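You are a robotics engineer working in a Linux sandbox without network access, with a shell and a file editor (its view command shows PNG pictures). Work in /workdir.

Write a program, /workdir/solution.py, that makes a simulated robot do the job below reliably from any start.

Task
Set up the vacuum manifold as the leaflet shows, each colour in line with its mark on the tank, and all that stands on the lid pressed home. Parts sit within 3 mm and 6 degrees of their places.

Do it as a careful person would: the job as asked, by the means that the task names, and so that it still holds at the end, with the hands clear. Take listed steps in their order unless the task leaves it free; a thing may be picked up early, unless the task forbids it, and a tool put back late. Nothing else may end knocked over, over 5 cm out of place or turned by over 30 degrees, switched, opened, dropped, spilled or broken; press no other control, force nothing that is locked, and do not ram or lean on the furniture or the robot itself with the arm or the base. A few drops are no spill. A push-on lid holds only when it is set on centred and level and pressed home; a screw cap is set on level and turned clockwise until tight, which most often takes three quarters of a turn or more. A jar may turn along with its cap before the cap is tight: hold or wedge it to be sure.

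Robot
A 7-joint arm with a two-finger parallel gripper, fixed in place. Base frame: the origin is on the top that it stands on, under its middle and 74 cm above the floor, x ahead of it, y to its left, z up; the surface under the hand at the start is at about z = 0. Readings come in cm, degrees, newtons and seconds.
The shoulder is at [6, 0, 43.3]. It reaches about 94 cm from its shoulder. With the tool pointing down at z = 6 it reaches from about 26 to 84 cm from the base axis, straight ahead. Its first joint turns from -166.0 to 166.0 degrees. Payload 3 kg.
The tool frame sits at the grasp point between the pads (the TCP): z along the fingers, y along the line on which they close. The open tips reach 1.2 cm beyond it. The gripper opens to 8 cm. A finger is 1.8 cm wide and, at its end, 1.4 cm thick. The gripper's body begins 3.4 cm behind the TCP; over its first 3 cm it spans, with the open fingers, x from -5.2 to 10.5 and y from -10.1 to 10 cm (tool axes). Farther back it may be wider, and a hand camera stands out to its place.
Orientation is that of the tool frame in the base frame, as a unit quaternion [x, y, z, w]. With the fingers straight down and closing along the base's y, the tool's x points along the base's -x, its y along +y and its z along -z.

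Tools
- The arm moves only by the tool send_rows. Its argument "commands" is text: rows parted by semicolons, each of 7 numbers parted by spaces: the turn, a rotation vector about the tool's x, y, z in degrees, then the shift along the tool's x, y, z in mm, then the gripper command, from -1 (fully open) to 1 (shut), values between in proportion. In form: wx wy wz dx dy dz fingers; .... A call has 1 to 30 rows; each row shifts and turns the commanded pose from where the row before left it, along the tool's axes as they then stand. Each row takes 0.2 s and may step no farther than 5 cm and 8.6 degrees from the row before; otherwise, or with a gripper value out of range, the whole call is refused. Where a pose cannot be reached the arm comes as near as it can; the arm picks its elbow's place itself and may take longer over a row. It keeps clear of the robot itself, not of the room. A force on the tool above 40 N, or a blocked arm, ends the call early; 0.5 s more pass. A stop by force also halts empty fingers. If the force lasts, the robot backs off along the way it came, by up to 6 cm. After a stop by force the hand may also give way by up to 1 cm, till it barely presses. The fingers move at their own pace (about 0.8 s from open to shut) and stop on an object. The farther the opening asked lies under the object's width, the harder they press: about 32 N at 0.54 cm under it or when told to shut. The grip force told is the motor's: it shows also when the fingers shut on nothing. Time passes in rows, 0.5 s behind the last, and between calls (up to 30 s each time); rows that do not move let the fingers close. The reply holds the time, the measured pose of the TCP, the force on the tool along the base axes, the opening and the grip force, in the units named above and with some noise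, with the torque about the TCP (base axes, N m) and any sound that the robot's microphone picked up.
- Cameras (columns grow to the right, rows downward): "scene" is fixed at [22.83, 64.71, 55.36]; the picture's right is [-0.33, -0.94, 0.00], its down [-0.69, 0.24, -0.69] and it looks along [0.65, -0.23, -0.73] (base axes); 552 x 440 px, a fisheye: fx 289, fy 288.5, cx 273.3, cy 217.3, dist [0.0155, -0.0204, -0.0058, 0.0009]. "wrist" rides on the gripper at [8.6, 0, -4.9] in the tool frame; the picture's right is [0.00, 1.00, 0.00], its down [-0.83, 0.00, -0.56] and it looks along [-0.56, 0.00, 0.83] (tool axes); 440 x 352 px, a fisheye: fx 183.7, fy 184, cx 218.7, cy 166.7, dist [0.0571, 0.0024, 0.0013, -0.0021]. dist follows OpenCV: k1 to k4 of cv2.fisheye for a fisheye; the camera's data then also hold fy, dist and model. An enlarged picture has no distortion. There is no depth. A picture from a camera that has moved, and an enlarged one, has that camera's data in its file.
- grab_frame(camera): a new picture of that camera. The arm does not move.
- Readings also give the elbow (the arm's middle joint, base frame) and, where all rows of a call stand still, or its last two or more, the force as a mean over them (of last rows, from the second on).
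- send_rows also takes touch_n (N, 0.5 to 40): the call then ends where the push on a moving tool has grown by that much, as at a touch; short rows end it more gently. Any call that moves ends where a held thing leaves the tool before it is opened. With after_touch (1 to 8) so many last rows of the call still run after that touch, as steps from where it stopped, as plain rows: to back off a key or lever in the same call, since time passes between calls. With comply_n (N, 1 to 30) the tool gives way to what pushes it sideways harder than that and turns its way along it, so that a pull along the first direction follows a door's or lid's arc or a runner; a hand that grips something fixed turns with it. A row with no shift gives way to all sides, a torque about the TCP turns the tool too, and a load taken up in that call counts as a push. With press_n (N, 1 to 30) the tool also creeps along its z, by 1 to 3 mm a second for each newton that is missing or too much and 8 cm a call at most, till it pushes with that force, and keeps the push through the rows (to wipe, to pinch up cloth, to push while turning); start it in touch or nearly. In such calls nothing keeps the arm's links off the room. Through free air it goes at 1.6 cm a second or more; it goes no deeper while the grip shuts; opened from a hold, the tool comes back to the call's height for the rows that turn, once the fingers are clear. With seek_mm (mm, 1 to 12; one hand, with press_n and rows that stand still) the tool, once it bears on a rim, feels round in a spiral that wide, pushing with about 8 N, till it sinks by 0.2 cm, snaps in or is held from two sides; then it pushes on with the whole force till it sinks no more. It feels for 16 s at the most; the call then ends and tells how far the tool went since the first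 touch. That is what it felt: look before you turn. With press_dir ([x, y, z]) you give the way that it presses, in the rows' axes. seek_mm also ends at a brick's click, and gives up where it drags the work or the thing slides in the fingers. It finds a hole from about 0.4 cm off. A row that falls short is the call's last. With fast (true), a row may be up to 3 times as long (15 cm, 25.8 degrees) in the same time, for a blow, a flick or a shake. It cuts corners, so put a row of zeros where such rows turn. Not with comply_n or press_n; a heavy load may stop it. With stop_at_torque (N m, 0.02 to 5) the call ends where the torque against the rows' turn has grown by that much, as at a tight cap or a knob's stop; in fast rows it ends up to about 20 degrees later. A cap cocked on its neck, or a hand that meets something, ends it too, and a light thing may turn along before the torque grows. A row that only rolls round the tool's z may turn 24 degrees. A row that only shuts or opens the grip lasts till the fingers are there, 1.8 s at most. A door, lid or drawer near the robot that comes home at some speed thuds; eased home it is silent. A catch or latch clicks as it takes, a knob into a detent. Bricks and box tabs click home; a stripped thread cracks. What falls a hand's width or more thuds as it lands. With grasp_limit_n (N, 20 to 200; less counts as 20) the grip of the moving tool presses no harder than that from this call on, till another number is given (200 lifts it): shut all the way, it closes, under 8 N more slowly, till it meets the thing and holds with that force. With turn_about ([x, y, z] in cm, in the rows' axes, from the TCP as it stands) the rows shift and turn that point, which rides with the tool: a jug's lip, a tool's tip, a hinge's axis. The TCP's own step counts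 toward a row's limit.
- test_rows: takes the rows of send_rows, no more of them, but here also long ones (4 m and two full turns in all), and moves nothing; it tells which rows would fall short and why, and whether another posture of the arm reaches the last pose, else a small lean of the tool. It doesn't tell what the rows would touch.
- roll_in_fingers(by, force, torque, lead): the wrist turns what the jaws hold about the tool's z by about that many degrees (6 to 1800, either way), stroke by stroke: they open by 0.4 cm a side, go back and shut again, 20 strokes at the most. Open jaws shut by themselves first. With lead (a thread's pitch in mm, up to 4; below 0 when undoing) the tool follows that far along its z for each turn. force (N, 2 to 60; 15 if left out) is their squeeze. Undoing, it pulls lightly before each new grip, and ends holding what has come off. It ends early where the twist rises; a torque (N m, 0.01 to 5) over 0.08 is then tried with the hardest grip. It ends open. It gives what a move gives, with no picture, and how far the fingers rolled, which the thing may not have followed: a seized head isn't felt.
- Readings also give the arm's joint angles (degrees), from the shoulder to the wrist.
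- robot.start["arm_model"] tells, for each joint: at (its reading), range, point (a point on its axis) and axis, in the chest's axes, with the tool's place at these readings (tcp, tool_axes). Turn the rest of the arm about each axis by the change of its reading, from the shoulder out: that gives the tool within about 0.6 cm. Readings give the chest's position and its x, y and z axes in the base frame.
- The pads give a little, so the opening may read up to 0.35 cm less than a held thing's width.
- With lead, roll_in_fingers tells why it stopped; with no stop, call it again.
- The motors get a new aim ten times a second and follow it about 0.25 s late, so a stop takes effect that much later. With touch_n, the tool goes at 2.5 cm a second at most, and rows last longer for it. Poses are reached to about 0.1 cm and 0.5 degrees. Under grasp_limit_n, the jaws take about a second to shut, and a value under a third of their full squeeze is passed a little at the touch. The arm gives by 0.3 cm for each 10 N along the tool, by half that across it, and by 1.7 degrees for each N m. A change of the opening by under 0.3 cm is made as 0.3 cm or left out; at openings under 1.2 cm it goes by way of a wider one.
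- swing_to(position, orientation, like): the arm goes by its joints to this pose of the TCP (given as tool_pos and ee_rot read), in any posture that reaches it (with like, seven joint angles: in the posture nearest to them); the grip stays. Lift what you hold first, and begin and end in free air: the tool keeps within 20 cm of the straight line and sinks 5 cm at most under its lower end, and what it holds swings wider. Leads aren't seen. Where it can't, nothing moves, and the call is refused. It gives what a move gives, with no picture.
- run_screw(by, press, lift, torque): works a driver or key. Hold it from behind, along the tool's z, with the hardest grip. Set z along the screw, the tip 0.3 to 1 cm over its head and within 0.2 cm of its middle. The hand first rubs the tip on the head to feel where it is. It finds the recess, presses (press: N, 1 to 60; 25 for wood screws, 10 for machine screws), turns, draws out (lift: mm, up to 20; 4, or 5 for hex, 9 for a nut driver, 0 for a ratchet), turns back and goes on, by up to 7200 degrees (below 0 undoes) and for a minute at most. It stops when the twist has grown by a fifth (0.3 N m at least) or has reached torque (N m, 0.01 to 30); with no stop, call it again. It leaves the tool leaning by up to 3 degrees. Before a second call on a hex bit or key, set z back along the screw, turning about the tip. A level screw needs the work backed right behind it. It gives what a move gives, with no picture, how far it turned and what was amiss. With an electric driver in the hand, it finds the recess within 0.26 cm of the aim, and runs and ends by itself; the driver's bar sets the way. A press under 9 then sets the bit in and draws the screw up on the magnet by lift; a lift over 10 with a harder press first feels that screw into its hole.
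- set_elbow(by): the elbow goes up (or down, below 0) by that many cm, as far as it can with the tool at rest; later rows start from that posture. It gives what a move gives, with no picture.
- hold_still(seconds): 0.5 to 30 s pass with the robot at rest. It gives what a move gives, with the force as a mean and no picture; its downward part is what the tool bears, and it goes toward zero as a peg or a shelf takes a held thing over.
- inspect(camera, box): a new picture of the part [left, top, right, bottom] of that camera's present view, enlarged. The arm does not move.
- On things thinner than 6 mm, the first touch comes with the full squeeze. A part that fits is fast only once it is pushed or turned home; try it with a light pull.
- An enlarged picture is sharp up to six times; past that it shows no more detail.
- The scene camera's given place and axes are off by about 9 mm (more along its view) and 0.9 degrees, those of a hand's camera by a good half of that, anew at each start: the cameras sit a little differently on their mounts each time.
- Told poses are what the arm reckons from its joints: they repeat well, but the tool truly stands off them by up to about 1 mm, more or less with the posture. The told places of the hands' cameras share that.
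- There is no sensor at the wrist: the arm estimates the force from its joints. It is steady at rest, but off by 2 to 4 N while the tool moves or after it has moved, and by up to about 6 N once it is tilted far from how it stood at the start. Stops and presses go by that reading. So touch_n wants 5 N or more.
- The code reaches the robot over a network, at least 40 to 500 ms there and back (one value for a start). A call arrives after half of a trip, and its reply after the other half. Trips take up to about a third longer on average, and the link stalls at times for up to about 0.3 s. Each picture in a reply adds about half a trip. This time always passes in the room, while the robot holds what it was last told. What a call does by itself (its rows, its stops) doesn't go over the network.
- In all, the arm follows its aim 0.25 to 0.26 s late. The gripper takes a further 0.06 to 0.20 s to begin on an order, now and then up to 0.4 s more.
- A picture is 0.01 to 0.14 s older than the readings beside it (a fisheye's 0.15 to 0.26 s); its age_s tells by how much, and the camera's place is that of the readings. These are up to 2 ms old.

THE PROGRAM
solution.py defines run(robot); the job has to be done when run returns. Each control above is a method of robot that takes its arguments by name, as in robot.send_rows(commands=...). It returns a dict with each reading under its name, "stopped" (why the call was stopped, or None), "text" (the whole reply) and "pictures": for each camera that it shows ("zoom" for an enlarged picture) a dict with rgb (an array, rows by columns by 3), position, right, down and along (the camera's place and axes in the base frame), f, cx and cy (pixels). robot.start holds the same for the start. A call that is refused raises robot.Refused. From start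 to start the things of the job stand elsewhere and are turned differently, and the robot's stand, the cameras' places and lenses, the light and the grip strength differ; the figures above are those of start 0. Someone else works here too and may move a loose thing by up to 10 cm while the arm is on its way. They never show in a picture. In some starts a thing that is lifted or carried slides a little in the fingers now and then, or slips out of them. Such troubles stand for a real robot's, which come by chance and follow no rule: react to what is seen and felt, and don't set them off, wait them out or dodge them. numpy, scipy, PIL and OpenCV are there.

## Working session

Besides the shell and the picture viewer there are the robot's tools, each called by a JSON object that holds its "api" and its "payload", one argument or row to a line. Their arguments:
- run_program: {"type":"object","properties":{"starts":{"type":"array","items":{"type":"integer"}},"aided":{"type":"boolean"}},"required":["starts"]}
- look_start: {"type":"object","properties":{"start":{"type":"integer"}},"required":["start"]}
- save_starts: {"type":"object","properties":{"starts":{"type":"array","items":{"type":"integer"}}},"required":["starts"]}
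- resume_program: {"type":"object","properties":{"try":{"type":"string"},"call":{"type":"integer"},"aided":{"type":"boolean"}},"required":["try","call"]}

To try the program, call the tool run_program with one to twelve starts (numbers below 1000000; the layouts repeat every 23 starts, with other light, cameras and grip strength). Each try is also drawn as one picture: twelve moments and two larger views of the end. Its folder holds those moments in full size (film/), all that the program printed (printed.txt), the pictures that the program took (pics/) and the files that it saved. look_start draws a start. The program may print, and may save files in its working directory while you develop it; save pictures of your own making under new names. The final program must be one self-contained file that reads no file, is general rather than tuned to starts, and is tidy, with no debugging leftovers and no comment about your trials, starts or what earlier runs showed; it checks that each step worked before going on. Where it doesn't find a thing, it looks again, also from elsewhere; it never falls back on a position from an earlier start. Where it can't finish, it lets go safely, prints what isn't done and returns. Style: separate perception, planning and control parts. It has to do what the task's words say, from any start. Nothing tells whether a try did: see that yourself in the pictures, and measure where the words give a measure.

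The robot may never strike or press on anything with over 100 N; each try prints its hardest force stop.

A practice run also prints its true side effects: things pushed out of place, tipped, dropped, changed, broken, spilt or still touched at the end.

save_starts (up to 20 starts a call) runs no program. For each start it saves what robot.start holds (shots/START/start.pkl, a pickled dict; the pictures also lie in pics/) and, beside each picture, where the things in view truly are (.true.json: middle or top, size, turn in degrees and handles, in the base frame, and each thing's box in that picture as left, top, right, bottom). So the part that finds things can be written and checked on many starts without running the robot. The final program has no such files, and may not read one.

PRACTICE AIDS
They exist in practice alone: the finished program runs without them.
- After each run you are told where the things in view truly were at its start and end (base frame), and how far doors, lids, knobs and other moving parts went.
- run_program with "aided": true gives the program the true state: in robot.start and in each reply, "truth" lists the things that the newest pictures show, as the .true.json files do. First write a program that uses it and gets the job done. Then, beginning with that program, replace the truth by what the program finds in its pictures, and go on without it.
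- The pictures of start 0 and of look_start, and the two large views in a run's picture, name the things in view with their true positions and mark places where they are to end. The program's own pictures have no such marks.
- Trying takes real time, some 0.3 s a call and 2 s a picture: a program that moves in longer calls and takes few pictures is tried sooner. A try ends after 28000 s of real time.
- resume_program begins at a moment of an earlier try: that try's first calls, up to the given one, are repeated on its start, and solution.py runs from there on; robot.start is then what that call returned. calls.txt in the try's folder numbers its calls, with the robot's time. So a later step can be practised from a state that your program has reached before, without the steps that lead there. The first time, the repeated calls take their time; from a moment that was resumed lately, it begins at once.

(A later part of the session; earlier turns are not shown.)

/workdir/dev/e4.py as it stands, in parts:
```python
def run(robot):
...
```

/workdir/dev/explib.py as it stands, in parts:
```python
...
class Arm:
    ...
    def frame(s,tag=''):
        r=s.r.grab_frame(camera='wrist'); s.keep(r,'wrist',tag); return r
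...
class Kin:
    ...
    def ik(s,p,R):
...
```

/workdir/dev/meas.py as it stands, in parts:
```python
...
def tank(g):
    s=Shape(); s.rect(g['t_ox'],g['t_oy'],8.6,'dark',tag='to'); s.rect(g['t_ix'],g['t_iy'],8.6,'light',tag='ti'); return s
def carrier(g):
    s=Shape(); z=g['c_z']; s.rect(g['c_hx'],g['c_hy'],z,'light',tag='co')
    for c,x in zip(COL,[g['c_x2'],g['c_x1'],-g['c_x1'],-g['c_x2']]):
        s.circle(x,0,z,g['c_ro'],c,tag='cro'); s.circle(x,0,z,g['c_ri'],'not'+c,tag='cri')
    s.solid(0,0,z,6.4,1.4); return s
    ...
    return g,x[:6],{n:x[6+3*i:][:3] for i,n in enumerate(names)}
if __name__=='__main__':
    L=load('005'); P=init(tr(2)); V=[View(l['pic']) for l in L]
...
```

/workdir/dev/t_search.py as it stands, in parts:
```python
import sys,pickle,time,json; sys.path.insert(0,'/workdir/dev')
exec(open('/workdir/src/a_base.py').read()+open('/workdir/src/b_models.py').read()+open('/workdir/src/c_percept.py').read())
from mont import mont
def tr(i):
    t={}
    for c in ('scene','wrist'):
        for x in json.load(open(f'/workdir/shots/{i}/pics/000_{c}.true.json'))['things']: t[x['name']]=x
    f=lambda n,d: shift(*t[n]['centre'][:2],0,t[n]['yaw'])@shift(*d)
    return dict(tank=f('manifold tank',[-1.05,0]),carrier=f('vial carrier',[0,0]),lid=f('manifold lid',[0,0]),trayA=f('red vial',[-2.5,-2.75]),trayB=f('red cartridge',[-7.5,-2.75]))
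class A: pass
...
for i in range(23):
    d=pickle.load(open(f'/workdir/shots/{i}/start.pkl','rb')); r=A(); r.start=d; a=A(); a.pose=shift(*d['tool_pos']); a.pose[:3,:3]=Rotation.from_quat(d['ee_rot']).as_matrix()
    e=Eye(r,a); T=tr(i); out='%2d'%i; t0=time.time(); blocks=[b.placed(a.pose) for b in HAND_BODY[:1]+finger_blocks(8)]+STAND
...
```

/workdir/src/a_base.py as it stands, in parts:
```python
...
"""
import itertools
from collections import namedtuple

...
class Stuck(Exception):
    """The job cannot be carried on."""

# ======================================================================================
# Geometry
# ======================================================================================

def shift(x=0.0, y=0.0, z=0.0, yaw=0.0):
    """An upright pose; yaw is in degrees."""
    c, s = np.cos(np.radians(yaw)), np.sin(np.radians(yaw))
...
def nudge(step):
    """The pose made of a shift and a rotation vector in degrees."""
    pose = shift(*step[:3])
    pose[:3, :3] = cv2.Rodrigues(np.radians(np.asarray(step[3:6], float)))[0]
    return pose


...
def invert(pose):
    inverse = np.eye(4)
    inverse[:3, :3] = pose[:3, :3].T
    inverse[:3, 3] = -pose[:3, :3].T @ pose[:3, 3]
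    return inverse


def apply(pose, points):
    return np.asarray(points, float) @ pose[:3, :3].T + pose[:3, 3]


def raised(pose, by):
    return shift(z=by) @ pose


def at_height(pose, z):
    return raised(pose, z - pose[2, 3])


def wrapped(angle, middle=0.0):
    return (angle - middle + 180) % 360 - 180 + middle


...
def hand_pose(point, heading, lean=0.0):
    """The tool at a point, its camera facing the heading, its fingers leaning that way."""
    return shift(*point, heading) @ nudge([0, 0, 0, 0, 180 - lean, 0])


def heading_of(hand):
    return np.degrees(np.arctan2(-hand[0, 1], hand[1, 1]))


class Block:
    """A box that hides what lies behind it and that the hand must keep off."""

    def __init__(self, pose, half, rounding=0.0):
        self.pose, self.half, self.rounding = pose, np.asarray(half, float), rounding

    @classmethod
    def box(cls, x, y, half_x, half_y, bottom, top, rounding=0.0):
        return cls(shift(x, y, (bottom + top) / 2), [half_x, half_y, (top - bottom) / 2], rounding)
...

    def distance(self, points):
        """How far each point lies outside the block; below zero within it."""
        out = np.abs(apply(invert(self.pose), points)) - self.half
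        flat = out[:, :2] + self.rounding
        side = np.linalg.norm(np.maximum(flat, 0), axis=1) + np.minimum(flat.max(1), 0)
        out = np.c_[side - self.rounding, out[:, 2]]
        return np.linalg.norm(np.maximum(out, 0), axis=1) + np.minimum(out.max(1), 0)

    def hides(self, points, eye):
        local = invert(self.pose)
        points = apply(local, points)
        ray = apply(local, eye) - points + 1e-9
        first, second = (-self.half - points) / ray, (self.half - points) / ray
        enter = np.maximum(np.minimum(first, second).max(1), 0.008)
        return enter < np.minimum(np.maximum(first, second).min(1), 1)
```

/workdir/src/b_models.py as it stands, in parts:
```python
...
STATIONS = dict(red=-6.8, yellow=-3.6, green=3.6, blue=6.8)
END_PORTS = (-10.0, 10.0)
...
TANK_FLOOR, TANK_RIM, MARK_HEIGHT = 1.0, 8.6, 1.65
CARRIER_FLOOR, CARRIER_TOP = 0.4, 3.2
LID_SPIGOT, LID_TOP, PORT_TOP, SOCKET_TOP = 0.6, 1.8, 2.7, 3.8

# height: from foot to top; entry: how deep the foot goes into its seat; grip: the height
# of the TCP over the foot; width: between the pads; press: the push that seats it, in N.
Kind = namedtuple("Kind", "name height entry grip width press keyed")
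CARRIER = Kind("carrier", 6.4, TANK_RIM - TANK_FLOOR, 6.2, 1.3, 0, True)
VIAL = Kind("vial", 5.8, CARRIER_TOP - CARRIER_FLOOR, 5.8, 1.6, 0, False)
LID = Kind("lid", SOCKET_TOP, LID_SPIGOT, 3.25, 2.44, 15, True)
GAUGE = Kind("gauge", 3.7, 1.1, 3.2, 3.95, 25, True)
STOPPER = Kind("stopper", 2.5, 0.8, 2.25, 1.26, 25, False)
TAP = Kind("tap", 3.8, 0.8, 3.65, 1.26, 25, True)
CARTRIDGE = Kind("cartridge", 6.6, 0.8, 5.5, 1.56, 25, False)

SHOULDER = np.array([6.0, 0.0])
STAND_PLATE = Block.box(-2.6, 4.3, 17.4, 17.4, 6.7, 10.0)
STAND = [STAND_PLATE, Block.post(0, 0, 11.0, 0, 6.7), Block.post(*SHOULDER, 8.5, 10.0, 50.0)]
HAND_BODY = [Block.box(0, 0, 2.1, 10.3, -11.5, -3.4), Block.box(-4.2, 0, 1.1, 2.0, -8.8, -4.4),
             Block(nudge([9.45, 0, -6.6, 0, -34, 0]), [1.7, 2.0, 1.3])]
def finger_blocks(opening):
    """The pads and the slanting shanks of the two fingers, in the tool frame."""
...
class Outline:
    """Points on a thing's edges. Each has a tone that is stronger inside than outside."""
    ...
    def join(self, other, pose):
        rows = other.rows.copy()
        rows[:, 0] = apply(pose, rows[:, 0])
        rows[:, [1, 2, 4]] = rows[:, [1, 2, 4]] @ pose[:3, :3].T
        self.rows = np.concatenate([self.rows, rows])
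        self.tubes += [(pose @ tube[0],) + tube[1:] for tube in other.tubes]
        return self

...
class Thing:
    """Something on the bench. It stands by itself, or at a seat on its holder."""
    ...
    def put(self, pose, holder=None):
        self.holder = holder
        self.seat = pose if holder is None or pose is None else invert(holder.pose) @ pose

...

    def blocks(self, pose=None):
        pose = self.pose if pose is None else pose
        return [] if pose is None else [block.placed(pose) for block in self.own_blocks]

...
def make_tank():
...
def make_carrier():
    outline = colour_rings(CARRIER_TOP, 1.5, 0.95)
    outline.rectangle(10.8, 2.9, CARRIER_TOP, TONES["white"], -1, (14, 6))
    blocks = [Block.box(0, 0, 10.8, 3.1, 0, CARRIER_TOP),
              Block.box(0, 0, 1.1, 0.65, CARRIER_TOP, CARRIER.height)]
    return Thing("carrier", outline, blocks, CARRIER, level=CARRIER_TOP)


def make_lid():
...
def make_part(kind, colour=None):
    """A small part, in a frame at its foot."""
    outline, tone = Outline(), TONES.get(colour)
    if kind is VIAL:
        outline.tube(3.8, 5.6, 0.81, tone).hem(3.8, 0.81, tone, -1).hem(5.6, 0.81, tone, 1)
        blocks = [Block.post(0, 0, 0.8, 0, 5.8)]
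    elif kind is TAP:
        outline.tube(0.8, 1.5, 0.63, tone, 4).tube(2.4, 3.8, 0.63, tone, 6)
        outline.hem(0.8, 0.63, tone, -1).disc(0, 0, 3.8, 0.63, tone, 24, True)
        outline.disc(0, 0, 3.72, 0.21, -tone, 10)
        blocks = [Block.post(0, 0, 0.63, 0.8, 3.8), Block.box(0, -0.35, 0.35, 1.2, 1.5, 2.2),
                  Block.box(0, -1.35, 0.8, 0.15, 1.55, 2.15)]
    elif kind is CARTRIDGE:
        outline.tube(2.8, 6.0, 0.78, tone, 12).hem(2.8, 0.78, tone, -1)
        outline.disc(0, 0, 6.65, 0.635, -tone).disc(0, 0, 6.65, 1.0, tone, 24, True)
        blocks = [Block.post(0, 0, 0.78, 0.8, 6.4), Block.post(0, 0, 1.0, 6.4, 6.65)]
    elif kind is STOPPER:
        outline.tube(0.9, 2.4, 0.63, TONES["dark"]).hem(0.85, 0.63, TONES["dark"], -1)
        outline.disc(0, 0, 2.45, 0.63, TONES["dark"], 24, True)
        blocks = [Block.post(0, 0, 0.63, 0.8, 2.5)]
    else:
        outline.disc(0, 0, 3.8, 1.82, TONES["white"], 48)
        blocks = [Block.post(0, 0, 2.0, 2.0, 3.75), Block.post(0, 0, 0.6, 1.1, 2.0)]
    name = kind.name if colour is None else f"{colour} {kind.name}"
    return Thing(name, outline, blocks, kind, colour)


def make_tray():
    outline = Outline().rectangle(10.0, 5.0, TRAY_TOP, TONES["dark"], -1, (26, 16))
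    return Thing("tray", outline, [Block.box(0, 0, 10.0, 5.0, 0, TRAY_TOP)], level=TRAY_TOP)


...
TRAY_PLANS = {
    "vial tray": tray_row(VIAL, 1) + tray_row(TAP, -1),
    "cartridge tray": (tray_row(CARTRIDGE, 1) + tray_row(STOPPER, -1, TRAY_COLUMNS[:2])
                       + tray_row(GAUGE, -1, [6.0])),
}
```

```bash
cd /workdir; python3 - <<'E'
s=open('src/a_base.py').read()
old=s[s.index("    def hides(self, points, eye):"):]
new='''    def hides(self, points, eye):
        """Which points the block hides from an eye; those on its own faces stay visible."""
        local, half = invert(self.pose), self.half - 0.1
        points = apply(local, points)
        ray = apply(local, eye) - points + 1e-9
        first, second = (-half - points) / ray, (half - points) / ray
        enter, leave = np.minimum(first, second).max(1), np.maximum(first, second).min(1)
        if self.rounding:
            square = (ray[:, :2] ** 2).sum(1)
            middle = -(points[:, :2] * ray[:, :2]).sum(1) / square
            chord = middle ** 2 + (half[0] ** 2 - (points[:, :2] ** 2).sum(1)) / square
            chord = np.sqrt(np.maximum(chord, 0))
            enter, leave = np.maximum(enter, middle - chord), np.minimum(leave, middle + chord)
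        return np.maximum(enter, 0) < np.minimum(leave, 1)


'''
s=s.replace(old,new)
s=s.replace('''class Block:''','''def to_polar(hand):
    """Radius and azimuth about the shoulder, height, the wrist's twist and the lean."""
    x, y = hand[:2, 3] - SHOULDER
    azimuth, heading = np.degrees(np.arctan2(y, x)), heading_of(hand)
    fingers = (shift(yaw=-heading) @ hand)[:3, 2]
    return np.array([np.hypot(x, y), azimuth, hand[2, 3], wrapped(azimuth - heading, -45),
                     np.degrees(np.arctan2(fingers[0], -fingers[2]))])


def from_polar(radius, azimuth, z, twist=0.0, lean=0.0):
    x, y = SHOULDER + radius * shift(yaw=azimuth)[:2, 0]
    return hand_pose([x, y, z], azimuth - twist, lean)


class Block:''')
s=s.replace('''# ======================================================================================

def shift(''','''# ======================================================================================

SHOULDER = np.array([6.0, 0.0])


def shift(''')
open('src/a_base.py','w').write(s)
s=open('src/b_models.py').read()
s=s.replace("SHOULDER = np.array([6.0, 0.0])\n","")
s=s.rstrip()+'''


class Bench:
    """All that is known of the things and of their places."""

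    def __init__(self):
        self.tank, self.carrier, self.lid = make_tank(), make_carrier(), make_lid()
        self.trays = []
        self.things = [self.tank, self.carrier, self.lid]

    def parts(self, kind, colour=None):
        return [thing for thing in self.things if thing.kind is kind and thing.colour == colour]

    def family(self, thing):
        """The thing and all that it bears."""
        borne = [self.family(other) for other in self.things if other.holder is thing]
        return sum(borne, [thing])

    def blocks(self, without=()):
        return STAND + [block for thing in self.things if thing not in without
                        for block in thing.blocks()]

    def outline(self, thing):
        """The edges of the thing and of all that it bears, in its frame."""
        outline = Outline().join(thing.outline, np.eye(4))
        for other in self.things:
            if other.holder is thing:
                outline.join(self.outline(other), other.seat)
        return outline


'''
open('src/b_models.py','w').write(s)
E
cat > src/d_plan.py <<'E'
# ======================================================================================
# Planning
# ======================================================================================

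HIGHWAY = 27.0
EASY_RADII = (40.0, 64.0)
OPENING_TO_TAKE, OPENING_TO_LEAVE = 1.2, 0.55


class Kinematics:
    """The arm's model, in the posture that has the elbow straight above the reach."""

    MOVING = [0, 1, 3, 4, 5, 6]

    def __init__(self, start):
        model, chest = start["arm_model"], np.array(start["chest position"])
        self.readings = np.array(model["at"])
        self.limits = np.array(model["range"]) + [3.0, -3.0]
        self.limits[3, 0] = 40.0
        self.points, self.axes = np.array(model["point"]) + chest, np.array(model["axis"])
        self.tool = shift(*(model["tcp"] + chest))
        self.tool[:3, :3] = Rotation.from_matrix(np.array(model["tool_axes"]).T).as_matrix()

    def forward(self, joints):
        """The tool's pose, and how it changes with each joint."""
        pose, points, axes = np.eye(4), [], []
        for point, axis, angle in zip(self.points, self.axes, joints - self.readings):
            points.append(apply(pose, point))
            axes.append(pose[:3, :3] @ axis)
            turn = nudge([0, 0, 0, *(axis * angle)])
            turn[:3, 3] = point - turn[:3, :3] @ point
            pose = pose @ turn
        pose = pose @ self.tool
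        return pose, np.r_[np.cross(axes, pose[:3, 3] - points).T, 20 * np.array(axes).T]

    def joints_for(self, hand):
        """The joint angles that reach a pose, or None."""
        radius, azimuth, _, twist, _ = to_polar(hand)
        joints = np.array([azimuth, 1.2 * radius - 46, 0, 190 - 1.3 * radius, 0,
                           35 + 0.3 * radius, twist])
        for _ in range(25):
            pose, slopes = self.forward(joints)
            turn = cv2.Rodrigues(hand[:3, :3] @ pose[:3, :3].T)[0].ravel()
            error = np.r_[hand[:3, 3] - pose[:3, 3], 20 * turn]
            if np.linalg.norm(error) < 0.05:
                return joints if abs(joints[4]) < 60 else None
            slopes = slopes[:, self.MOVING]
            step = np.degrees(np.linalg.solve(slopes.T @ slopes + np.eye(6) / 2, slopes.T @ error))
            joints[self.MOVING] += step * min(1, 20 / np.abs(step).max())
            joints = np.clip(joints, *self.limits.T)
        return None


def hand_skin(opening):
    """Points on the hand's surface, in the tool frame."""
    body = np.concatenate([block.skin(1.0) for block in HAND_BODY])
    return np.concatenate([body] + [block.skin(0.4) for block in finger_blocks(opening)])


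def clearance(points, obstacles):
    """The least distance of the points from the obstacles and the table, up to 2 cm."""
    low, high = points.min(0), points.max(0)
    least = min(2.0, low[2])
    for block in obstacles:
        centre = block.pose[:3, 3]
        if np.linalg.norm(centre - np.clip(centre, low, high)) < np.linalg.norm(block.half) + least:
            least = min(least, block.distance(points).min())
    return least


def route(start, goal):
    """Poses from one high pose to another; the hand turns where the arm has room for it."""
    stops = [to_polar(pose) for pose in (start, start, goal, goal)]
    if np.abs(stops[0] - stops[3])[[1, 3, 4]].max() < 15:
        del stops[1:3]
    for stop in stops[1:-1]:
        stop[0] = np.clip(stop[0], *EASY_RADII)
    poses = []
    for first, second in zip(stops, stops[1:]):
        count = int(np.ceil(np.linalg.norm((second - first) / [4, 3.5, 4, 8, 8]) - 0.01))
        poses += [from_polar(*stop) for stop in np.linspace(first, second, count + 1)[1:]]
    return poses[:-1] + [goal]


# hand: the tool's pose in the thing's frame; way_in: from the highway down to the grasp;
# way_out: from the grasp up to the highway.
Grasp = namedtuple("Grasp", "hand way_in way_out")


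class Planner:
    """Chooses grasps, and ways to and from them, that the arm reaches and that are free."""

    def __init__(self, start, bench):
        self.kinematics, self.bench = Kinematics(start), bench

    def reaches(self, hand):
        return self.kinematics.joints_for(hand) is not None

    def way_up(self, hand, skin, obstacles, first_rise):
        """Poses up to the highway, sidestepping what hangs over the hand or what it holds."""
        start = raised(hand, first_rise)
        if not self.reaches(start):
            return None
        frontier = [(0, 0, (0, 0, 0, 0), [start], clearance(apply(start, skin), obstacles))]
        seen = set()
        moves = [(0, 0, 1, 0), (1, 0, 0, 0), (0, 1, 0, 0), (0, -1, 0, 0), (0, 0, 0, 1),
                 (0, 0, 0, -1), (-1, 0, 0, 0)]
        radius, azimuth, z, twist, lean = to_polar(start)
        rest = invert(from_polar(radius, azimuth, z, twist, lean)) @ start
        while frontier and len(seen) < 400:
            _, sidesteps, cell, poses, room = heapq.heappop(frontier)
            if cell in seen:
                continue
            seen.add(cell)
            if any(cell):
                outward, sideways, up, turn = cell
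                pose = from_polar(radius + 1.5 * outward, azimuth + 86 * sideways / radius,
                                  min(z + 2 * up, HIGHWAY), twist + 8 * turn, lean) @ rest
                needed, room = min(0.7, room - 0.05), clearance(apply(pose, skin), obstacles)
                if room < max(needed, 0.1) or not self.reaches(pose):
                    continue
                poses = poses + [pose]
            if poses[-1][2, 3] > HIGHWAY - 0.01:
                return poses
            for move in moves:
                after, cost = tuple(np.add(cell, move)), sidesteps + 1 - move[2]
                heapq.heappush(frontier, (cost - 1.5 * after[2] + 1e-6 * len(seen), cost, after,
                                          poses, room))
        return None

    def ease(self, hand, skin, obstacles):
        """What it costs to bring the hand straight down to a pose; infinite if it can't be."""
        room = min(clearance(apply(raised(hand, by), skin), obstacles) for by in (0, 1, 2.5, 5))
        if room < 0.1 or not self.reaches(hand):
            return np.inf
        return 60 * max(0.0, 0.7 - room)

    def placing(self, thing, in_thing, target):
        """The best turn of the target for a thing held so, and what it costs."""
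        skin = hand_skin(thing.kind.width + OPENING_TO_LEAVE)
        obstacles = self.bench.blocks(self.bench.family(thing))
        options = []
        for turn in ([0] if thing.kind.keyed else range(0, 360, 15)):
            turned = target @ shift(yaw=turn - round(heading_of(in_thing) * (not thing.kind.keyed)))
            heading = heading_of(invert(target) @ turned @ in_thing)
            askew = abs(wrapped(2 * heading)) / 2
            options.append((0.1 * askew + 0.02 * abs(to_polar(turned @ in_thing)[3]), turned))
        best = np.inf, None
        for cost, turned in sorted(options, key=lambda option: option[0]):
            if cost < best[0]:
                cost += self.ease(turned @ in_thing, skin, obstacles)
                if cost < best[0] and self.reaches(at_height(turned @ in_thing, HIGHWAY)):
                    best = cost, turned
        return best

    def grasp(self, thing, target):
        """The most upright grasp that takes the thing from its place and to the target."""
        kind, pose = thing.kind, thing.pose
        open_skin, shut_skin = hand_skin(kind.width + OPENING_TO_TAKE), hand_skin(kind.width)
        others = self.bench.blocks(self.bench.family(thing))
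        options = []
        for heading in range(0, 360, 180 if kind is CARRIER else 15):
            for lean in range(-32, 29, 4):
                in_thing = hand_pose([0, 0, kind.grip + abs(lean) * kind.lean_rise], heading, lean)
                options.append((abs(lean) + 0.1 * abs(wrapped(2 * heading)) / 2
                                + 0.02 * abs(to_polar(pose @ in_thing)[3]), in_thing))
        best_cost, best = np.inf, None
        for cost, in_thing in sorted(options, key=lambda option: option[0]):
            hand = pose @ in_thing
            if cost < best_cost:
                cost += self.ease(hand, open_skin, others)
            if cost < best_cost:
                cost += self.placing(thing, in_thing, target)[0]
            if cost >= best_cost:
                continue
            load = np.concatenate([block.skin(0.7) for block in thing.blocks(invert(in_thing))])
            way_in = self.way_up(hand, open_skin, others + thing.blocks(),
                                 kind.height - kind.grip + 2.0)
            way_out = way_in and self.way_up(hand, np.r_[shut_skin, load], others,
                                             thing.depth() + 0.8)
            if way_out:
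                cost += sum(np.linalg.norm((way[-1] - hand)[:2, 3]) for way in (way_in, way_out))
                if cost < best_cost:
                    best_cost, best = cost, Grasp(in_thing, way_in[::-1] + [hand], way_out)
        if best is None:
            raise Stuck(f"there is no free way to the {thing.name}")
        return best


E
python3 - <<'E'
s=open('/workdir/src/a_base.py').read()
s=s.replace("import itertools\n","import heapq\nimport itertools\n")
open('/workdir/src/a_base.py','w').write(s)
s=open('/workdir/src/b_models.py').read()
old=s[s.index("# height: from foot"):s.index("STAND_PLATE = ")]
new='''# height: from foot to top; entry: how deep the foot goes into its seat; grip: the height
# of the TCP over the foot; lean_rise: what it grows by for each degree that the hand leans;
# width: between the pads; press: the push that seats it, in N; keyed: its turn matters.
Kind = namedtuple("Kind", "name height entry grip lean_rise width press keyed")
CARRIER = Kind("carrier", 6.4, TANK_RIM - TANK_FLOOR, 6.2, 0.005, 1.3, 0, True)
VIAL = Kind("vial", 5.8, CARRIER_TOP - CARRIER_FLOOR, 5.8, 0.005, 1.6, 0, False)
LID = Kind("lid", SOCKET_TOP, LID_SPIGOT, 3.3, 0.01, 2.44, 15, True)
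GAUGE = Kind("gauge", 3.7, 1.1, 3.2, 0.0, 3.95, 25, True)
STOPPER = Kind("stopper", 2.5, 0.8, 2.3, 0.01, 1.26, 25, False)
TAP = Kind("tap", 3.8, 0.8, 3.65, 0.01, 1.26, 25, True)
CARTRIDGE = Kind("cartridge", 6.6, 0.8, 5.5, 0.0, 1.56, 25, False)

'''
s=s.replace(old,new)
s=s.replace('''    def blocks(self, pose=None):''','''    def depth(self):
        """How far the thing has to rise to come free of what holds it."""
        return 0.0 if self.holder is None else self.holder.level - self.seat[2, 3]

    def blocks(self, pose=None):''')
s=s.replace("return Thing(name, outline, blocks, kind, colour)","return Thing(name, outline, blocks, kind, colour, kind.height)")
open('/workdir/src/b_models.py','w').write(s)
E
cat > dev/t_plan.py <<'E'
import sys,pickle,time,json; sys.path.insert(0,'/workdir/dev')
exec(''.join(open(f'/workdir/src/{n}.py').read() for n in ('a_base','b_models','c_percept','d_plan')))
np.set_printoptions(precision=0,suppress=True,linewidth=200)
def tr(i):
    t={}
    for c in ('scene','wrist'):
        for x in json.load(open(f'/workdir/shots/{i}/pics/000_{c}.true.json'))['things']: t[x['name']]=x
    f=lambda n,d: shift(*t[n]['centre'][:2],0,t[n]['yaw'])@shift(*d)
    return dict(tank=f('manifold tank',[-1.05,0]),carrier=f('vial carrier',[0,0]),lid=f('manifold lid',[0,0]),trayA=f('red vial',[-2.5,-2.75]),trayB=f('red cartridge',[-7.5,-2.75]))
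def world(i):
    T=tr(i); b=Bench()
    b.tank.put(T['tank']); b.carrier.put(T['carrier']); b.lid.put(T['lid'])
    for k,plan,cols in (('trayA','vial tray','yellow blue red green green red blue yellow'.split()),('trayB','cartridge tray','blue yellow green red'.split()+[None]*3)):
        t=make_tray(); t.put(T[k]); b.things.append(t)
        for (kind,seat),c in zip(TRAY_PLANS[plan],cols):
            p=make_part(kind,c); p.holder,p.seat=t,seat; b.things.append(p)
    return b
def steps(b):
    yield b.carrier,b.tank,shift(z=TANK_FLOOR)
    for c,x in STATIONS.items(): yield b.parts(VIAL,c)[0],b.carrier,shift(x,0,CARRIER_FLOOR)
    yield b.lid,b.tank,shift(z=TANK_RIM-LID_SPIGOT)
    yield b.parts(GAUGE)[0],b.lid,shift(z=SOCKET_TOP-GAUGE.entry)
    for s,x in zip(b.parts(STOPPER),END_PORTS): yield s,b.lid,shift(x,0,PORT_TOP-.8)
    for c,x in STATIONS.items(): yield b.parts(TAP,c)[0],b.lid,shift(x,0,PORT_TOP-.8)
    for c,x in STATIONS.items(): yield b.parts(CARTRIDGE,c)[0],b.parts(TAP,c)[0],shift(0,0,3.0)
if __name__=='__main__':
  for i in eval(sys.argv[1]):
    d=pickle.load(open(f'/workdir/shots/{i}/start.pkl','rb')); b=world(i); P=Planner(d,b); out='%2d'%i; t0=time.time(); last=from_polar(50,0,27)
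    for th,h,seat in steps(b):
        try:
            g=P.grasp(th,h.pose@seat); pol=to_polar(th.pose@g.hand); c,tg=P.placing(th,g.hand,h.pose@seat)
            side=[np.linalg.norm((w-th.pose@g.hand)[:2,3]) for w in (g.way_in[0],g.way_out[-1])]
            top=at_height(tg@g.hand,HIGHWAY)
            bad=sum(not P.reaches(p) for p in route(last,g.way_in[0])+route(g.way_out[-1],top)); last=top
            cl=clearance(apply(th.pose@g.hand,hand_skin(th.kind.width+1.2)),b.blocks([th])); cl2=clearance(apply(tg@g.hand,hand_skin(th.kind.width+.55)),b.blocks([th]))
            if pol[4] or abs(pol[3])>90 or max(side)>.1 or bad or min(cl,cl2)<.2 or len(sys.argv)>2:
                if abs(pol[4])>.1 or abs(pol[3])>90 or max(side)>.1 or bad or min(cl,cl2)<.2 or len(sys.argv)>2:
                    out+='\n    %-16s r%.0f tw%.0f>%.0f lean%.0f side %.0f/%.0f cl %.2f/%.2f %s'%(th.name,pol[0],pol[3],to_polar(top)[3],pol[4],*side,cl,cl2,'BAD%d'%bad if bad else '')
        except Stuck as e: out+='\n    STUCK '+th.name; tg=h.pose@seat
        th.put(tg,h)
    print(out,' %.0fs'%(time.time()-t0),flush=True)
E
python3 dev/t_plan.py "[0,3]" v
```

```text
 0
    STUCK carrier
    red vial         r61 tw19>27 lean0 side 0/0 cl 1.22/0.80 
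    yellow vial      r71 tw17>10 lean0 side 0/0 cl 2.00/0.36 
    green vial       r57 tw21>6 lean0 side 0/0 cl 2.00/0.36 
    blue vial        r66 tw18>3 lean0 side 0/0 cl 2.00/0.36 
    lid              r26 tw-26>-37 lean0 side 6/6 cl 1.13/1.54 
    STUCK gauge
    stopper          r36 tw-54>-31 lean0 side 0/0 cl 0.30/0.50 
    stopper          r31 tw-85>-45 lean0 side 1/1 cl 0.30/0.50 
    red tap          r68 tw22>-33 lean0 side 0/0 cl 1.65/1.72 
    yellow tap       r59 tw26>-35 lean0 side 0/0 cl 1.65/0.85 
    green tap        r73 tw21>-39 lean0 side 0/0 cl 1.65/0.85 
    blue tap         r63 tw24>-42 lean0 side 0/0 cl 1.65/1.53 
    red cartridge    r23 tw-28>-33 lean-20 side 1/1 cl 1.27/2.00 
    yellow cartridge r32 tw-20>-35 lean0 side 0/0 cl 2.00/1.54 
    green cartridge  r27 tw-23>-39 lean-4 side 3/3 cl 2.00/2.00 
    blue cartridge   r37 tw-17>-42 lean0 side 0/0 cl 2.00/1.54   233s
 3
    carrier          r79 tw-31>-26 lean4 side 0/0 cl 2.00/0.27 
    red vial         r65 tw-3>37 lean0 side 0/0 cl 2.00/0.80 
    yellow vial      r75 tw-3>21 lean0 side 0/0 cl 2.00/0.36 
    green vial       r60 tw-4>17 lean0 side 0/0 cl 1.00/0.36 
    blue vial        r70 tw-3>15 lean0 side 0/0 cl 2.00/0.36 
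    lid              r21 tw-30>-11 lean-28 side 1/3 cl 2.00/1.55 
    gauge            r28 tw114>34 lean0 side 5/5 cl 0.69/1.37 
    stopper          r38 tw-8>-21 lean0 side 0/0 cl 0.30/0.50 
    stopper          r34 tw-33>-32 lean0 side 0/0 cl 0.30/0.50 
    red tap          r70 tw2>-23 lean0 side 0/0 cl 1.65/1.72 
    yellow tap       r60 tw2>-24 lean0 side 0/0 cl 1.65/0.85 
    green tap        r75 tw1>-28 lean0 side 0/0 cl 1.65/0.85 
    blue tap         r65 tw2>-30 lean0 side 0/0 cl 1.65/1.53 
    red cartridge    r23 tw18>-23 lean-20 side 1/1 cl 1.34/2.00 
    yellow cartridge r30 tw34>-24 lean0 side 1/1 cl 2.00/1.54 
    green cartridge  r26 tw10>-28 lean-8 side 3/3 cl 2.00/2.00 
    blue cartridge   r35 tw30>-30 lean0 side 0/0 cl 2.00/1.54   199s
```

```bash
cd /workdir; python3 - <<'E'
s=open('src/d_plan.py').read()
old=s[s.index("class Kinematics:"):s.index("def hand_skin")]
new='''def joints_for(hand):
    """The joint angles for a pose with the elbow straight above the reach, or None."""
    twists = np.radians(np.arange(JOINT_RANGES[6, 0], JOINT_RANGES[6, 1], 1.0))
    fingers = hand[:3, 2]
    offsets = np.outer(np.sin(twists), hand[:3, 1]) - np.outer(np.cos(twists), hand[:3, 0])
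    x, y, z = (hand[:3, 3] - HAND_LENGTH * fingers - WRIST_OFFSET * offsets
               - [*SHOULDER, SHOULDER_HEIGHT]).T
    upper, lower = np.hypot(ARM_LENGTHS, ELBOW_OFFSET)
    kinks = np.arctan2(ELBOW_OFFSET, ARM_LENGTHS)
    bend = np.arccos(np.clip((x * x + y * y + z * z - upper ** 2 - lower ** 2)
                             / (2 * upper * lower), -1, 1))
    azimuth, elbow = np.arctan2(y, x), bend + kinks.sum()
    shoulder = (np.arctan2(np.hypot(x, y), z) - kinks[0]
                - np.arctan2(lower * np.sin(bend), upper + lower * np.cos(bend)))
    pitch = shoulder + elbow
    forearm = np.c_[np.sin(pitch) * np.cos(azimuth), np.sin(pitch) * np.sin(azimuth), np.cos(pitch)]
    across, hinge = np.c_[-np.sin(azimuth), np.cos(azimuth), 0 * x], np.cross(offsets, fingers)
    roll = np.arctan2((np.cross(across, hinge) * forearm).sum(1), (across * hinge).sum(1))
    wrist = np.arctan2((forearm * offsets).sum(1), forearm @ fingers)
    joints = np.degrees(np.c_[azimuth, shoulder, 0 * x, elbow, roll, wrist, twists])
    square = np.diff(np.sign((forearm * hinge).sum(1)), append=np.nan)
    joints = joints[(np.abs(square) > 0)
                    & ((joints > JOINT_RANGES[:, 0]) & (joints < JOINT_RANGES[:, 1])).all(1)]
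    return joints[np.abs(joints[:, 4]).argmin()] if len(joints) else None


def reachable(hand):
    return joints_for(hand) is not None


'''
s=s.replace(old,new)
s=s.replace('''    def __init__(self, start, bench):
        self.kinematics, self.bench = Kinematics(start), bench

    def reaches(self, hand):
        return self.kinematics.joints_for(hand) is not None
''','''    def __init__(self, bench):
        self.bench = bench
''').replace("self.reaches(","reachable(")
open('src/d_plan.py','w').write(s)
s=open('src/b_models.py').read()
s=s.replace("STAND_PLATE = ",'''SHOULDER_HEIGHT, ARM_LENGTHS, ELBOW_OFFSET = 43.3, (31.6, 38.4), 8.25
WRIST_OFFSET, HAND_LENGTH = 8.8, 20.7
JOINT_RANGES = np.array([[-160, 160], [-96, 96], [-160, 160], [36, 172.5], [-60, 60], [-30, 175],
                         [-204, 114]])
STAND_PLATE = ''',1)
open('src/b_models.py','w').write(s)
E
sed -i 's/P=Planner(d,b)/P=Planner(b)/; s/P.reaches(/reachable(/' dev/t_plan.py
cat > dev/t_ik.py <<'E'
from t_plan import *
np.set_printoptions(precision=1,suppress=True,linewidth=200)
for i in (0,5):
    d=pickle.load(open(f'/workdir/shots/{i}/start.pkl','rb')); h=shift(*d['tool_pos']); h[:3,:3]=Rotation.from_quat(d['ee_rot']).as_matrix()
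    print(joints_for(h),d['joint angles'])
from explib import Kin
K=Kin(d)
for pol in [(50,10,10,40,20),(70,10,10,-150,-20),(30,0,10,30,-25)]:
    h=from_polar(*pol); print(joints_for(h),K.ik(h[:3,3],h[:3,:3]))
t0=time.time()
for k in range(100): joints_for(h)
print((time.time()-t0)*10,'ms')
for lean in (0,8,16,24):
  for tw in (0,20,40):
    print(lean,tw,max(r for r in np.arange(60,95,.2) if reachable(from_polar(r,0,6,tw,lean))),end=' | ')
  print()
for r in range(18,33,2): print(r,[max([0]+[z for z in np.arange(0,30,.5) if all(reachable(from_polar(r,0,zz,0,l)) for zz in np.arange(3,z+.1,.5))]) for l in (0,-8,-16,-24,-32)])
for r in (36,40,50,60,64,68): print(r,[sum(not reachable(from_polar(r,0,27,tw,l)) for tw in range(-195,110,15)) for l in (-32,-24,-16,-8,8,16,24,28)])
E
cd dev; python3 t_ik.py
```

```text
[-26.1   0.2   0.  140.9   0.7  38.9 -27. ] [-26.0, 0.2, -0.2, 140.9, 0.0, 38.9, -26.2]
[  5.8 -13.3   0.  144.2   0.5  49.1   5. ] [3.8, -13.3, 1.9, 144.2, 0.5, 49.1, 5.3]
None (array([  4.75,  32.95,   0.  , 130.05, -88.23,  11.25, 119.  ]), np.float64(0.8007114683301751))
[   8.74   51.14    0.     97.85  -35.85   16.28 -118.  ] (array([   8.74,   51.15,    0.  ,   97.81,  -35.87,   16.3 , -117.98]), np.float64(0.0018325608762130763))
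[ -1.75  20.53   0.   154.44  24.68  29.52   4.  ] (array([ -1.94,  20.5 ,   0.  , 154.51,  23.81,  29.49,   4.77]), np.float64(1.52010475284266e-05))
0.38193225860595703 ms
0 0 78.40000000000026 | 0 20 78.40000000000026 | 0 40 78.40000000000026 | 
8 0 80.8000000000003 | 8 20 80.8000000000003 | 8 40 80.40000000000029 | 
16 0 83.00000000000033 | 16 20 82.60000000000032 | 16 40 81.80000000000031 | 
24 0 84.60000000000035 | 24 20 84.20000000000034 | 24 40 83.20000000000033 | 
18 [np.float64(2.5), np.float64(3.0), np.float64(4.5), np.float64(8.5), np.float64(15.5)]
20 [np.float64(2.5), np.float64(4.5), np.float64(9.0), np.float64(12.0), np.float64(29.5)]
22 [np.float64(2.5), np.float64(6.0), np.float64(10.0), np.float64(29.5), np.float64(29.5)]
24 [np.float64(2.5), np.float64(8.5), np.float64(14.5), np.float64(29.5), np.float64(29.5)]
26 [np.float64(8.5), np.float64(12.5), np.float64(29.5), np.float64(29.5), np.float64(29.5)]
28 [np.float64(11.5), np.float64(29.5), np.float64(29.5), np.float64(29.5), np.float64(29.5)]
30 [np.float64(16.0), np.float64(29.5), np.float64(29.5), np.float64(29.5), np.float64(29.5)]
32 [np.float64(29.5), np.float64(29.5), np.float64(29.5), np.float64(29.5), np.float64(29.5)]
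36 [6, 4, 2, 0, 1, 3, 8, 11]
40 [5, 3, 1, 0, 1, 2, 7, 10]
50 [4, 1, 1, 0, 1, 1, 2, 8]
60 [4, 1, 1, 0, 1, 1, 2, 2]
64 [1, 1, 1, 0, 1, 1, 2, 2]
68 [2, 1, 0, 0, 0, 1, 1, 2]
```

```bash
cd /workdir; sed -i 's/\[-60, 60\], \[-30, 175\],/[-120, 120],\n                         [-30, 175],/; ' src/b_models.py; python3 - <<'E'
s=open('/workdir/src/b_models.py').read()
s=s.replace("[-30, 175],\n                         [-204, 114]])","[-30, 175], [-204, 114]])")
open('/workdir/src/b_models.py','w').write(s)
E
grep -n -A2 JOINT_RANGES src/b_models.py; (timeout 550 python3 dev/t_plan.py "range(0,23,2)" > /tmp/p0.txt &  timeout 550 python3 dev/t_plan.py "range(1,23,2)" > /tmp/p1.txt; wait); cat /tmp/p0.txt /tmp/p1.txt
```

```text
30:JOINT_RANGES = np.array([[-160, 160], [-96, 96], [-160, 160], [36, 172.5], [-120, 120],
31-                         [-30, 175], [-204, 114]])
32-STAND_PLATE = Block.box(-2.6, 4.3, 17.4, 17.4, 6.7, 10.0)
 0
    carrier          r81 tw-20>-37 lean8 side 0/0 cl 2.00/0.23 
    lid              r26 tw-26>-37 lean0 side 6/6 cl 1.13/1.54 
    gauge            r22 tw-119>-142 lean12 side 6/6 cl 0.74/1.33 
    stopper          r31 tw-85>-45 lean0 side 1/1 cl 0.30/0.50 
    red cartridge    r23 tw-28>-33 lean-8 side 6/6 cl 2.00/2.00 
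    green cartridge  r27 tw-23>-39 lean0 side 5/5 cl 2.00/2.00   264s
 2
    lid              r23 tw-49>-17 lean-4 side 7/7 cl 2.00/1.52 
    gauge            r24 tw91>43 lean0 side 7/7 cl 0.69/1.37 
    red cartridge    r20 tw20>-15 lean-16 side 4/5 cl 1.65/2.00 
    yellow cartridge r30 tw14>-15 lean0 side 2/2 cl 2.00/1.54 
    green cartridge  r25 tw16>-18 lean-4 side 5/5 cl 2.00/2.00   277s
 1
    carrier          r81 tw-2>-6 lean12 side 0/0 cl 2.00/0.20 
    lid              r24 tw-43>-6 lean0 side 8/8 cl 1.85/1.54   252s
 3
    carrier          r79 tw-31>-26 lean4 side 0/0 cl 2.00/0.27 
    lid              r21 tw-30>-11 lean-20 side 3/4 cl 1.35/1.50 
    gauge            r28 tw-66>-146 lean0 side 3/3 cl 0.90/1.37 
    red cartridge    r23 tw48>-23 lean-8 side 6/6 cl 2.00/2.00 
    yellow cartridge r30 tw34>-24 lean0 side 1/1 cl 2.00/1.54 
    green cartridge  r26 tw40>-28 lean0 side 6/6 cl 2.00/2.00   246s
```

```bash
cd /workdir/dev; export OMP_NUM_THREADS=1 OPENBLAS_NUM_THREADS=1; cat > t_prof.py <<'E'
from t_plan import *
import cProfile,pstats
b=world(1); P=Planner(b); print(len(hand_skin(2)))
def f():
    for th,h,seat in list(steps(b))[:9]:
        t0=time.time(); g=P.grasp(th,h.pose@seat); th.put(P.placing(th,g.hand,h.pose@seat)[1],h); print(th.name,time.time()-t0)
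cProfile.run('f()','/tmp/prof'); pstats.Stats('/tmp/prof').sort_stats('cumtime').print_stats(12)
E
python3 t_prof.py | cut -c1-150
```

```text
1398
carrier 0.409421443939209
red vial 4.824110746383667
yellow vial 56.57093834877014
green vial 71.82582974433899
blue vial 76.7937536239624
lid 6.334749460220337
gauge 1.4996557235717773
stopper 13.65598440170288
stopper 11.522327899932861
Sat Dec 26 13:32:18 2026    /tmp/prof

         122389887 function calls (121583341 primitive calls) in 243.437 seconds

   Ordered by: cumulative time
   List reduced from 152 to 12 due to restriction <12>

   ncalls  tottime  percall  cumtime  percall filename:lineno(function)
        1    0.000    0.000  243.437  243.437 {built-in method builtins.exec}
        1    0.000    0.000  243.437  243.437 <string>:1(<module>)
        1    0.001    0.001  243.437  243.437 /workdir/dev/t_prof.py:4(f)
        9    0.038    0.004  241.745   26.861 <string>:813(grasp)
    17055    0.056    0.000  235.155    0.014 <string>:788(ease)
    70952   11.783    0.000  234.841    0.003 <string>:720(clearance)
827469/33567    0.308    0.000  232.787    0.007 {built-in method builtins.min}
    85275    0.151    0.000  232.721    0.003 <string>:790(<genexpr>)
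      717    0.220    0.000  209.988    0.293 <string>:795(placing)
   734082   26.938    0.000  177.855    0.000 <string>:141(distance)
  3873316  111.949    0.000  111.949    0.000 {method 'reduce' of 'numpy.ufunc' objects}
  1539116    0.853    0.000   76.291    0.000 {method 'max' of 'numpy.ndarray' objects}
```

```bash
cd /workdir; python3 - <<'E'
s=open('src/a_base.py').read()
old=s[s.index("    def distance(self, points):"):s.index("    def hides(")]
new='''    def distance(self, points):
        """How far each point lies outside the block."""
        local = self.pose[:3, :3].T @ (points - self.pose[:3, 3]).T
        x, y, z = np.maximum(np.abs(local) - self.half[:, None]
                             + [[self.rounding], [self.rounding], [0]], 0)
        return np.sqrt(np.maximum(np.sqrt(x * x + y * y) - self.rounding, 0) ** 2 + z * z)

'''
s=s.replace(old,new)
open('src/a_base.py','w').write(s)
s=open('src/d_plan.py').read()
old=s[s.index("    def ease(self"):]
new='''    def placing(self, thing, in_thing, target):
        """What it costs to bring a thing held so to the target, and the target's best turn."""
        skin = hand_skin(thing.kind.width + OPENING_TO_LEAVE)
        obstacles = self.bench.blocks(self.bench.family(thing))
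        options = []
        for heading in ([heading_of(in_thing)] if thing.kind.keyed else range(0, 360, 15)):
            turned = target @ shift(yaw=heading - heading_of(in_thing))
            hand = turned @ in_thing
            if reachable(at_height(hand, HIGHWAY)):
                options.append((awkwardness(hand, heading, skin, obstacles), turned))
        return min(options, key=lambda option: option[0], default=(np.inf, None))

    def grasp(self, thing, target):
        """The most upright grasp that takes the thing from its place and to the target."""
        kind, pose = thing.kind, thing.pose
        open_skin, shut_skin = hand_skin(kind.width + OPENING_TO_TAKE), hand_skin(kind.width)
        others = self.bench.blocks(self.bench.family(thing))
        options = []
        for lean in range(-32, 29, 4):
            to_place = None
            for heading in range(0, 360, 180 if kind is CARRIER else 15):
                in_thing = hand_pose([0, 0, kind.grip + abs(lean) * kind.lean_rise], heading, lean)
                cost = abs(lean) + awkwardness(pose @ in_thing, heading, open_skin, others)
                if cost < np.inf and (kind.keyed or to_place is None):
                    to_place = self.placing(thing, in_thing, target)[0]
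                if cost < np.inf and to_place < np.inf:
                    options.append((cost + to_place, in_thing))
        for _, in_thing in sorted(options, key=lambda option: option[0])[:40]:
            hand = pose @ in_thing
            load = np.concatenate([block.skin(0.7) for block in thing.blocks(invert(in_thing))])
            way_in = way_up(hand, open_skin, others + thing.blocks(), kind.height - kind.grip + 2)
            way_out = way_in and way_up(hand, np.r_[shut_skin, load], others, thing.depth() + 0.8)
            if way_out:
                return Grasp(in_thing, way_in[::-1] + [hand], way_out)
        raise Stuck(f"there is no free way to the {thing.name}")


'''
s=s.replace(old,new)
a=s.index("    def way_up(self"); b=s.index("    def placing(self")
way=s[a:b]; s=s[:a]+s[b:]
way=''.join(l[4:] if l.startswith('    ') else l for l in way.splitlines(True)).replace("way_up(self, ","way_up(")
s=s.replace("# hand: the tool's pose",way+'''
def awkwardness(hand, heading, skin, obstacles):
    """The cost of a hand pose: askew, twisted or cramped. It is infinite where it can't be."""
    joints = joints_for(hand)
    room = 0 if joints is None else clearance(apply(hand, skin), obstacles)
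    if room < 0.1:
        return np.inf
    return (0.05 * abs(wrapped(2 * heading)) + 0.02 * abs(joints[6]) + 0.05 * abs(joints[4])
            + 60 * max(0.0, 0.7 - room))


# hand: the tool's pose''')
s=s.replace('''    low, high = points.min(0), points.max(0)
''','''    points = np.asfortranarray(points)
    low, high = points.min(0), points.max(0)
''')
open('src/d_plan.py','w').write(s)
E
cd dev; export OMP_NUM_THREADS=1 OPENBLAS_NUM_THREADS=1; python3 t_prof.py | cut -c1-150
```

```text
1398
carrier 0.0908968448638916
red vial 1.5019054412841797
yellow vial 1.223409652709961
green vial 1.3858342170715332
blue vial 1.3019354343414307
lid 1.310079574584961
gauge 0.865058183670044
stopper 1.377936840057373
stopper 1.3178901672363281
Sat Dec 26 13:33:01 2026    /tmp/prof

         9742590 function calls (9734118 primitive calls) in 10.375 seconds

   Ordered by: cumulative time
   List reduced from 150 to 12 due to restriction <12>

   ncalls  tottime  percall  cumtime  percall filename:lineno(function)
        1    0.000    0.000   10.375   10.375 {built-in method builtins.exec}
        1    0.000    0.000   10.375   10.375 <string>:1(<module>)
        1    0.001    0.001   10.375   10.375 /workdir/dev/t_prof.py:4(f)
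        9    0.019    0.002   10.109    1.123 <string>:811(grasp)
     5565    0.029    0.000    7.744    0.001 <string>:778(awkwardness)
     5324    0.818    0.000    5.783    0.001 <string>:719(clearance)
      426    0.019    0.000    5.226    0.012 <string>:799(placing)
     8841    1.087    0.000    3.557    0.000 <string>:683(joints_for)
    66180    2.195    0.000    2.195    0.000 <string>:141(distance)
     3276    0.007    0.000    1.337    0.000 <string>:709(reachable)
```

```bash
cd /workdir; export OMP_NUM_THREADS=1 OPENBLAS_NUM_THREADS=1; (timeout 550 python3 dev/t_plan.py "range(0,23,2)" > /tmp/p0.txt &  timeout 550 python3 dev/t_plan.py "range(1,23,2)" > /tmp/p1.txt; wait); cat /tmp/p0.txt /tmp/p1.txt | grep -v "cartridge .*lean0 side" | cut -c1-90
```

```text
 0
    carrier          r81 tw-20>-37 lean8 side 0/0 cl 2.00/0.23 
    lid              r26 tw-26>-37 lean0 side 6/6 cl 1.13/1.54 
    gauge            r22 tw-89>-112 lean-12 side 7/7 cl 0.74/1.33 
    stopper          r31 tw-85>-45 lean0 side 1/1 cl 0.30/0.50 
    red cartridge    r23 tw-28>-33 lean-8 side 6/6 cl 2.00/2.00 
 2
    lid              r23 tw-49>-17 lean-4 side 7/7 cl 2.00/1.52 
    gauge            r24 tw91>43 lean0 side 7/7 cl 0.69/1.37 
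    red cartridge    r20 tw20>-15 lean-8 side 9/9 cl 1.50/2.00 
    green cartridge  r25 tw16>-18 lean-4 side 5/5 cl 2.00/2.00   16s
 4
    carrier          r79 tw-9>-20 lean4 side 0/0 cl 2.00/0.27 
    lid              r24 tw-41>-20 lean0 side 7/7 cl 2.00/1.54 
    gauge            r26 tw-114>-140 lean8 side 5/5 cl 0.44/1.35 
    red cartridge    r24 tw23>-18 lean-4 side 6/6 cl 1.77/2.00 
 6
    carrier          r81 tw3>-18 lean12 side 0/0 cl 2.00/0.20 
    lid              r29 tw-57>-18 lean0 side 1/1 cl 2.00/1.54 
    gauge            r22 tw-80>-93 lean-12 side 8/8 cl 0.74/1.33 
    stopper          r30 tw-79>-22 lean0 side 2/2 cl 0.30/0.50 
    red cartridge    r22 tw-20>-16 lean-12 side 6/6 cl 2.00/2.00 
 8
    lid              r29 tw-69>-40 lean0 side 1/1 cl 2.00/1.52 
    gauge            r24 tw52>35 lean0 side 8/8 cl 0.69/1.37 
    red cartridge    r24 tw-21>-22 lean-4 side 6/6 cl 1.95/2.00 
10
    carrier          r82 tw-2>-6 lean12 side 0/0 cl 2.00/0.20 
    lid              r23 tw-29>-6 lean-4 side 8/8 cl 2.00/1.52 
    gauge            r27 tw-36>-66 lean-32 side 1/2 cl 0.25/1.20 
    red cartridge    r23 tw28>-5 lean-4 side 8/8 cl 1.57/2.00 
12
    carrier          r80 tw-44>-9 lean8 side 0/0 cl 2.00/0.23 
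    lid              r28 tw-32>-9 lean0 side 4/4 cl 2.00/1.54 
    gauge            r24 tw54>51 lean0 side 8/8 cl 0.69/1.37 
    red cartridge    r24 tw-20>-8 lean-4 side 6/6 cl 1.81/2.00 
14
    STUCK yellow vial
    blue vial        r79 tw-13>-7 lean4 side 0/0 cl 2.00/0.20 
    lid              r26 tw-59>-6 lean0 side 6/6 cl 2.00/1.54 
    gauge            r26 tw86>54 lean0 side 6/6 cl 0.69/1.37 
    green tap        r83 tw-9>-6 lean20 side 0/0 cl 0.99/0.51 
    red cartridge    r23 tw16>-5 lean-8 side 6/6 cl 2.00/2.00 
16
    carrier          r80 tw-5>-2 lean8 side 0/0 cl 2.00/0.23 
    STUCK yellow vial
    lid              r23 tw22>13 lean-4 side 8/8 cl 1.78/1.50 
    gauge            r33 tw111>58 lean0 side 0/0 cl 0.69/1.37 
    red tap          r79 tw26>-2 lean4 side 0/0 cl 1.63/1.75 
    green tap        r84 tw-156>-182 lean-24 side 0/0 cl 1.63/0.46 
18
    carrier          r81 tw2>2 lean12 side 0/0 cl 2.00/0.20 
    lid              r24 tw-31>-13 lean-4 side 6/6 cl 0.77/1.50   14s
20
    carrier          r81 tw-23>-1 lean8 side 0/0 cl 2.00/0.23 
    yellow vial      r80 tw5>-1 lean8 side 0/0 cl 2.00/0.14 
    lid              r21 tw-23>-1 lean-16 side 4/6 cl 0.65/1.50 
    gauge            r29 tw90>59 lean0 side 3/3 cl 0.69/1.37 
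    green tap        r81 tw9>-1 lean12 side 0/0 cl 1.61/0.63 
    red cartridge    r25 tw20>-1 lean-4 side 4/5 cl 2.00/2.00 
22
    STUCK yellow vial
    blue vial        r80 tw-21>-15 lean8 side 0/0 cl 2.00/0.14 
    lid              r22 tw-40>-28 lean-8 side 6/8 cl 1.08/1.49 
    gauge            r29 tw102>47 lean0 side 3/3 cl 0.69/1.37 
    red tap          r78 tw-17>-11 lean4 side 0/0 cl 1.63/1.75 
    yellow tap       r69 tw-199>-192 lean0 side 0/0 cl 1.65/0.85 
    green tap        r83 tw-16>-14 lean20 side 0/0 cl 0.99/0.51 
    red cartridge    r25 tw34>-11 lean-4 side 6/6 cl 2.00/2.00 
 1
    carrier          r81 tw-2>-6 lean12 side 0/0 cl 2.00/0.20 
    lid              r24 tw-43>-6 lean0 side 8/8 cl 1.85/1.54   17s
 3
    carrier          r79 tw-31>-26 lean4 side 0/0 cl 2.00/0.27 
    lid              r21 tw-195>-176 lean8 side 8/9 cl 2.00/1.51 
    gauge            r28 tw-66>-146 lean0 side 3/3 cl 0.90/1.37 
    red cartridge    r23 tw48>-23 lean-8 side 6/6 cl 2.00/2.00 
 5
    carrier          r79 tw-15>-1 lean4 side 0/0 cl 2.00/0.27 
    STUCK yellow vial
    blue vial        r80 tw12>-2 lean4 side 0/0 cl 2.00/0.20 
    lid              r24 tw-50>-1 lean0 side 7/7 cl 2.00/1.54 
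    gauge            r30 tw74>59 lean0 side 2/2 cl 0.69/1.37 
    red tap          r81 tw15>-1 lean12 side 0/0 cl 1.61/1.65 
    STUCK green tap
 7
    carrier          r80 tw-56>-4 lean8 side 0/0 cl 2.00/0.23 
    lid              r24 tw-67>11 lean0 side 7/7 cl 1.58/1.52 
    gauge            r23 tw-112>-109 lean8 side 6/6 cl 0.79/1.35 
    red cartridge    r23 tw-21>-3 lean-8 side 6/6 cl 2.00/2.00 
 9
    lid              r21 tw-188>-180 lean8 side 7/8 cl 2.00/1.49 
    gauge            r31 tw107>45 lean0 side 0/0 cl 0.69/1.37 
11
    lid              r21 tw18>38 lean-8 side 7/8 cl 0.94/1.62 
    gauge            r29 tw104>53 lean0 side 3/3 cl 0.69/1.37 
    red cartridge    r24 tw37>-6 lean-4 side 6/6 cl 2.00/2.00 
13
    carrier          r79 tw-15>-15 lean4 side 0/0 cl 2.00/0.27 
    lid              r24 tw-35>-15 lean-4 side 6/8 cl 2.00/1.52 
    gauge            r27 tw-98>-135 lean12 side 3/2 cl 0.13/1.33 
    red cartridge    r24 tw11>-14 lean-4 side 6/6 cl 1.77/2.00 
15
    carrier          r82 tw-34>-7 lean16 side 0/0 cl 2.00/0.18 
    lid              r26 tw-176>-127 lean0 side 6/6 cl 0.66/1.83   14s
17
    yellow vial      r79 tw-22>-20 lean4 side 0/0 cl 2.00/0.20 
    lid              r25 tw-56>-22 lean0 side 6/6 cl 2.00/1.54 
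    gauge            r29 tw42>38 lean0 side 3/3 cl 0.69/1.37 
19
    carrier          r79 tw8>3 lean4 side 0/0 cl 2.00/0.27 
    STUCK yellow vial
    lid              r19 tw-1>-12 lean-16 side 6/6 cl 0.65/1.49 
    gauge            r31 tw103>63 lean0 side 2/2 cl 0.69/1.37 
    green tap        r81 tw-0>4 lean12 side 0/0 cl 1.61/0.63 
21
    lid              r22 tw-45>4 lean-8 side 8/8 cl 1.69/1.51 
    green tap        r80 tw35>4 lean8 side 0/0 cl 1.62/0.71 
```

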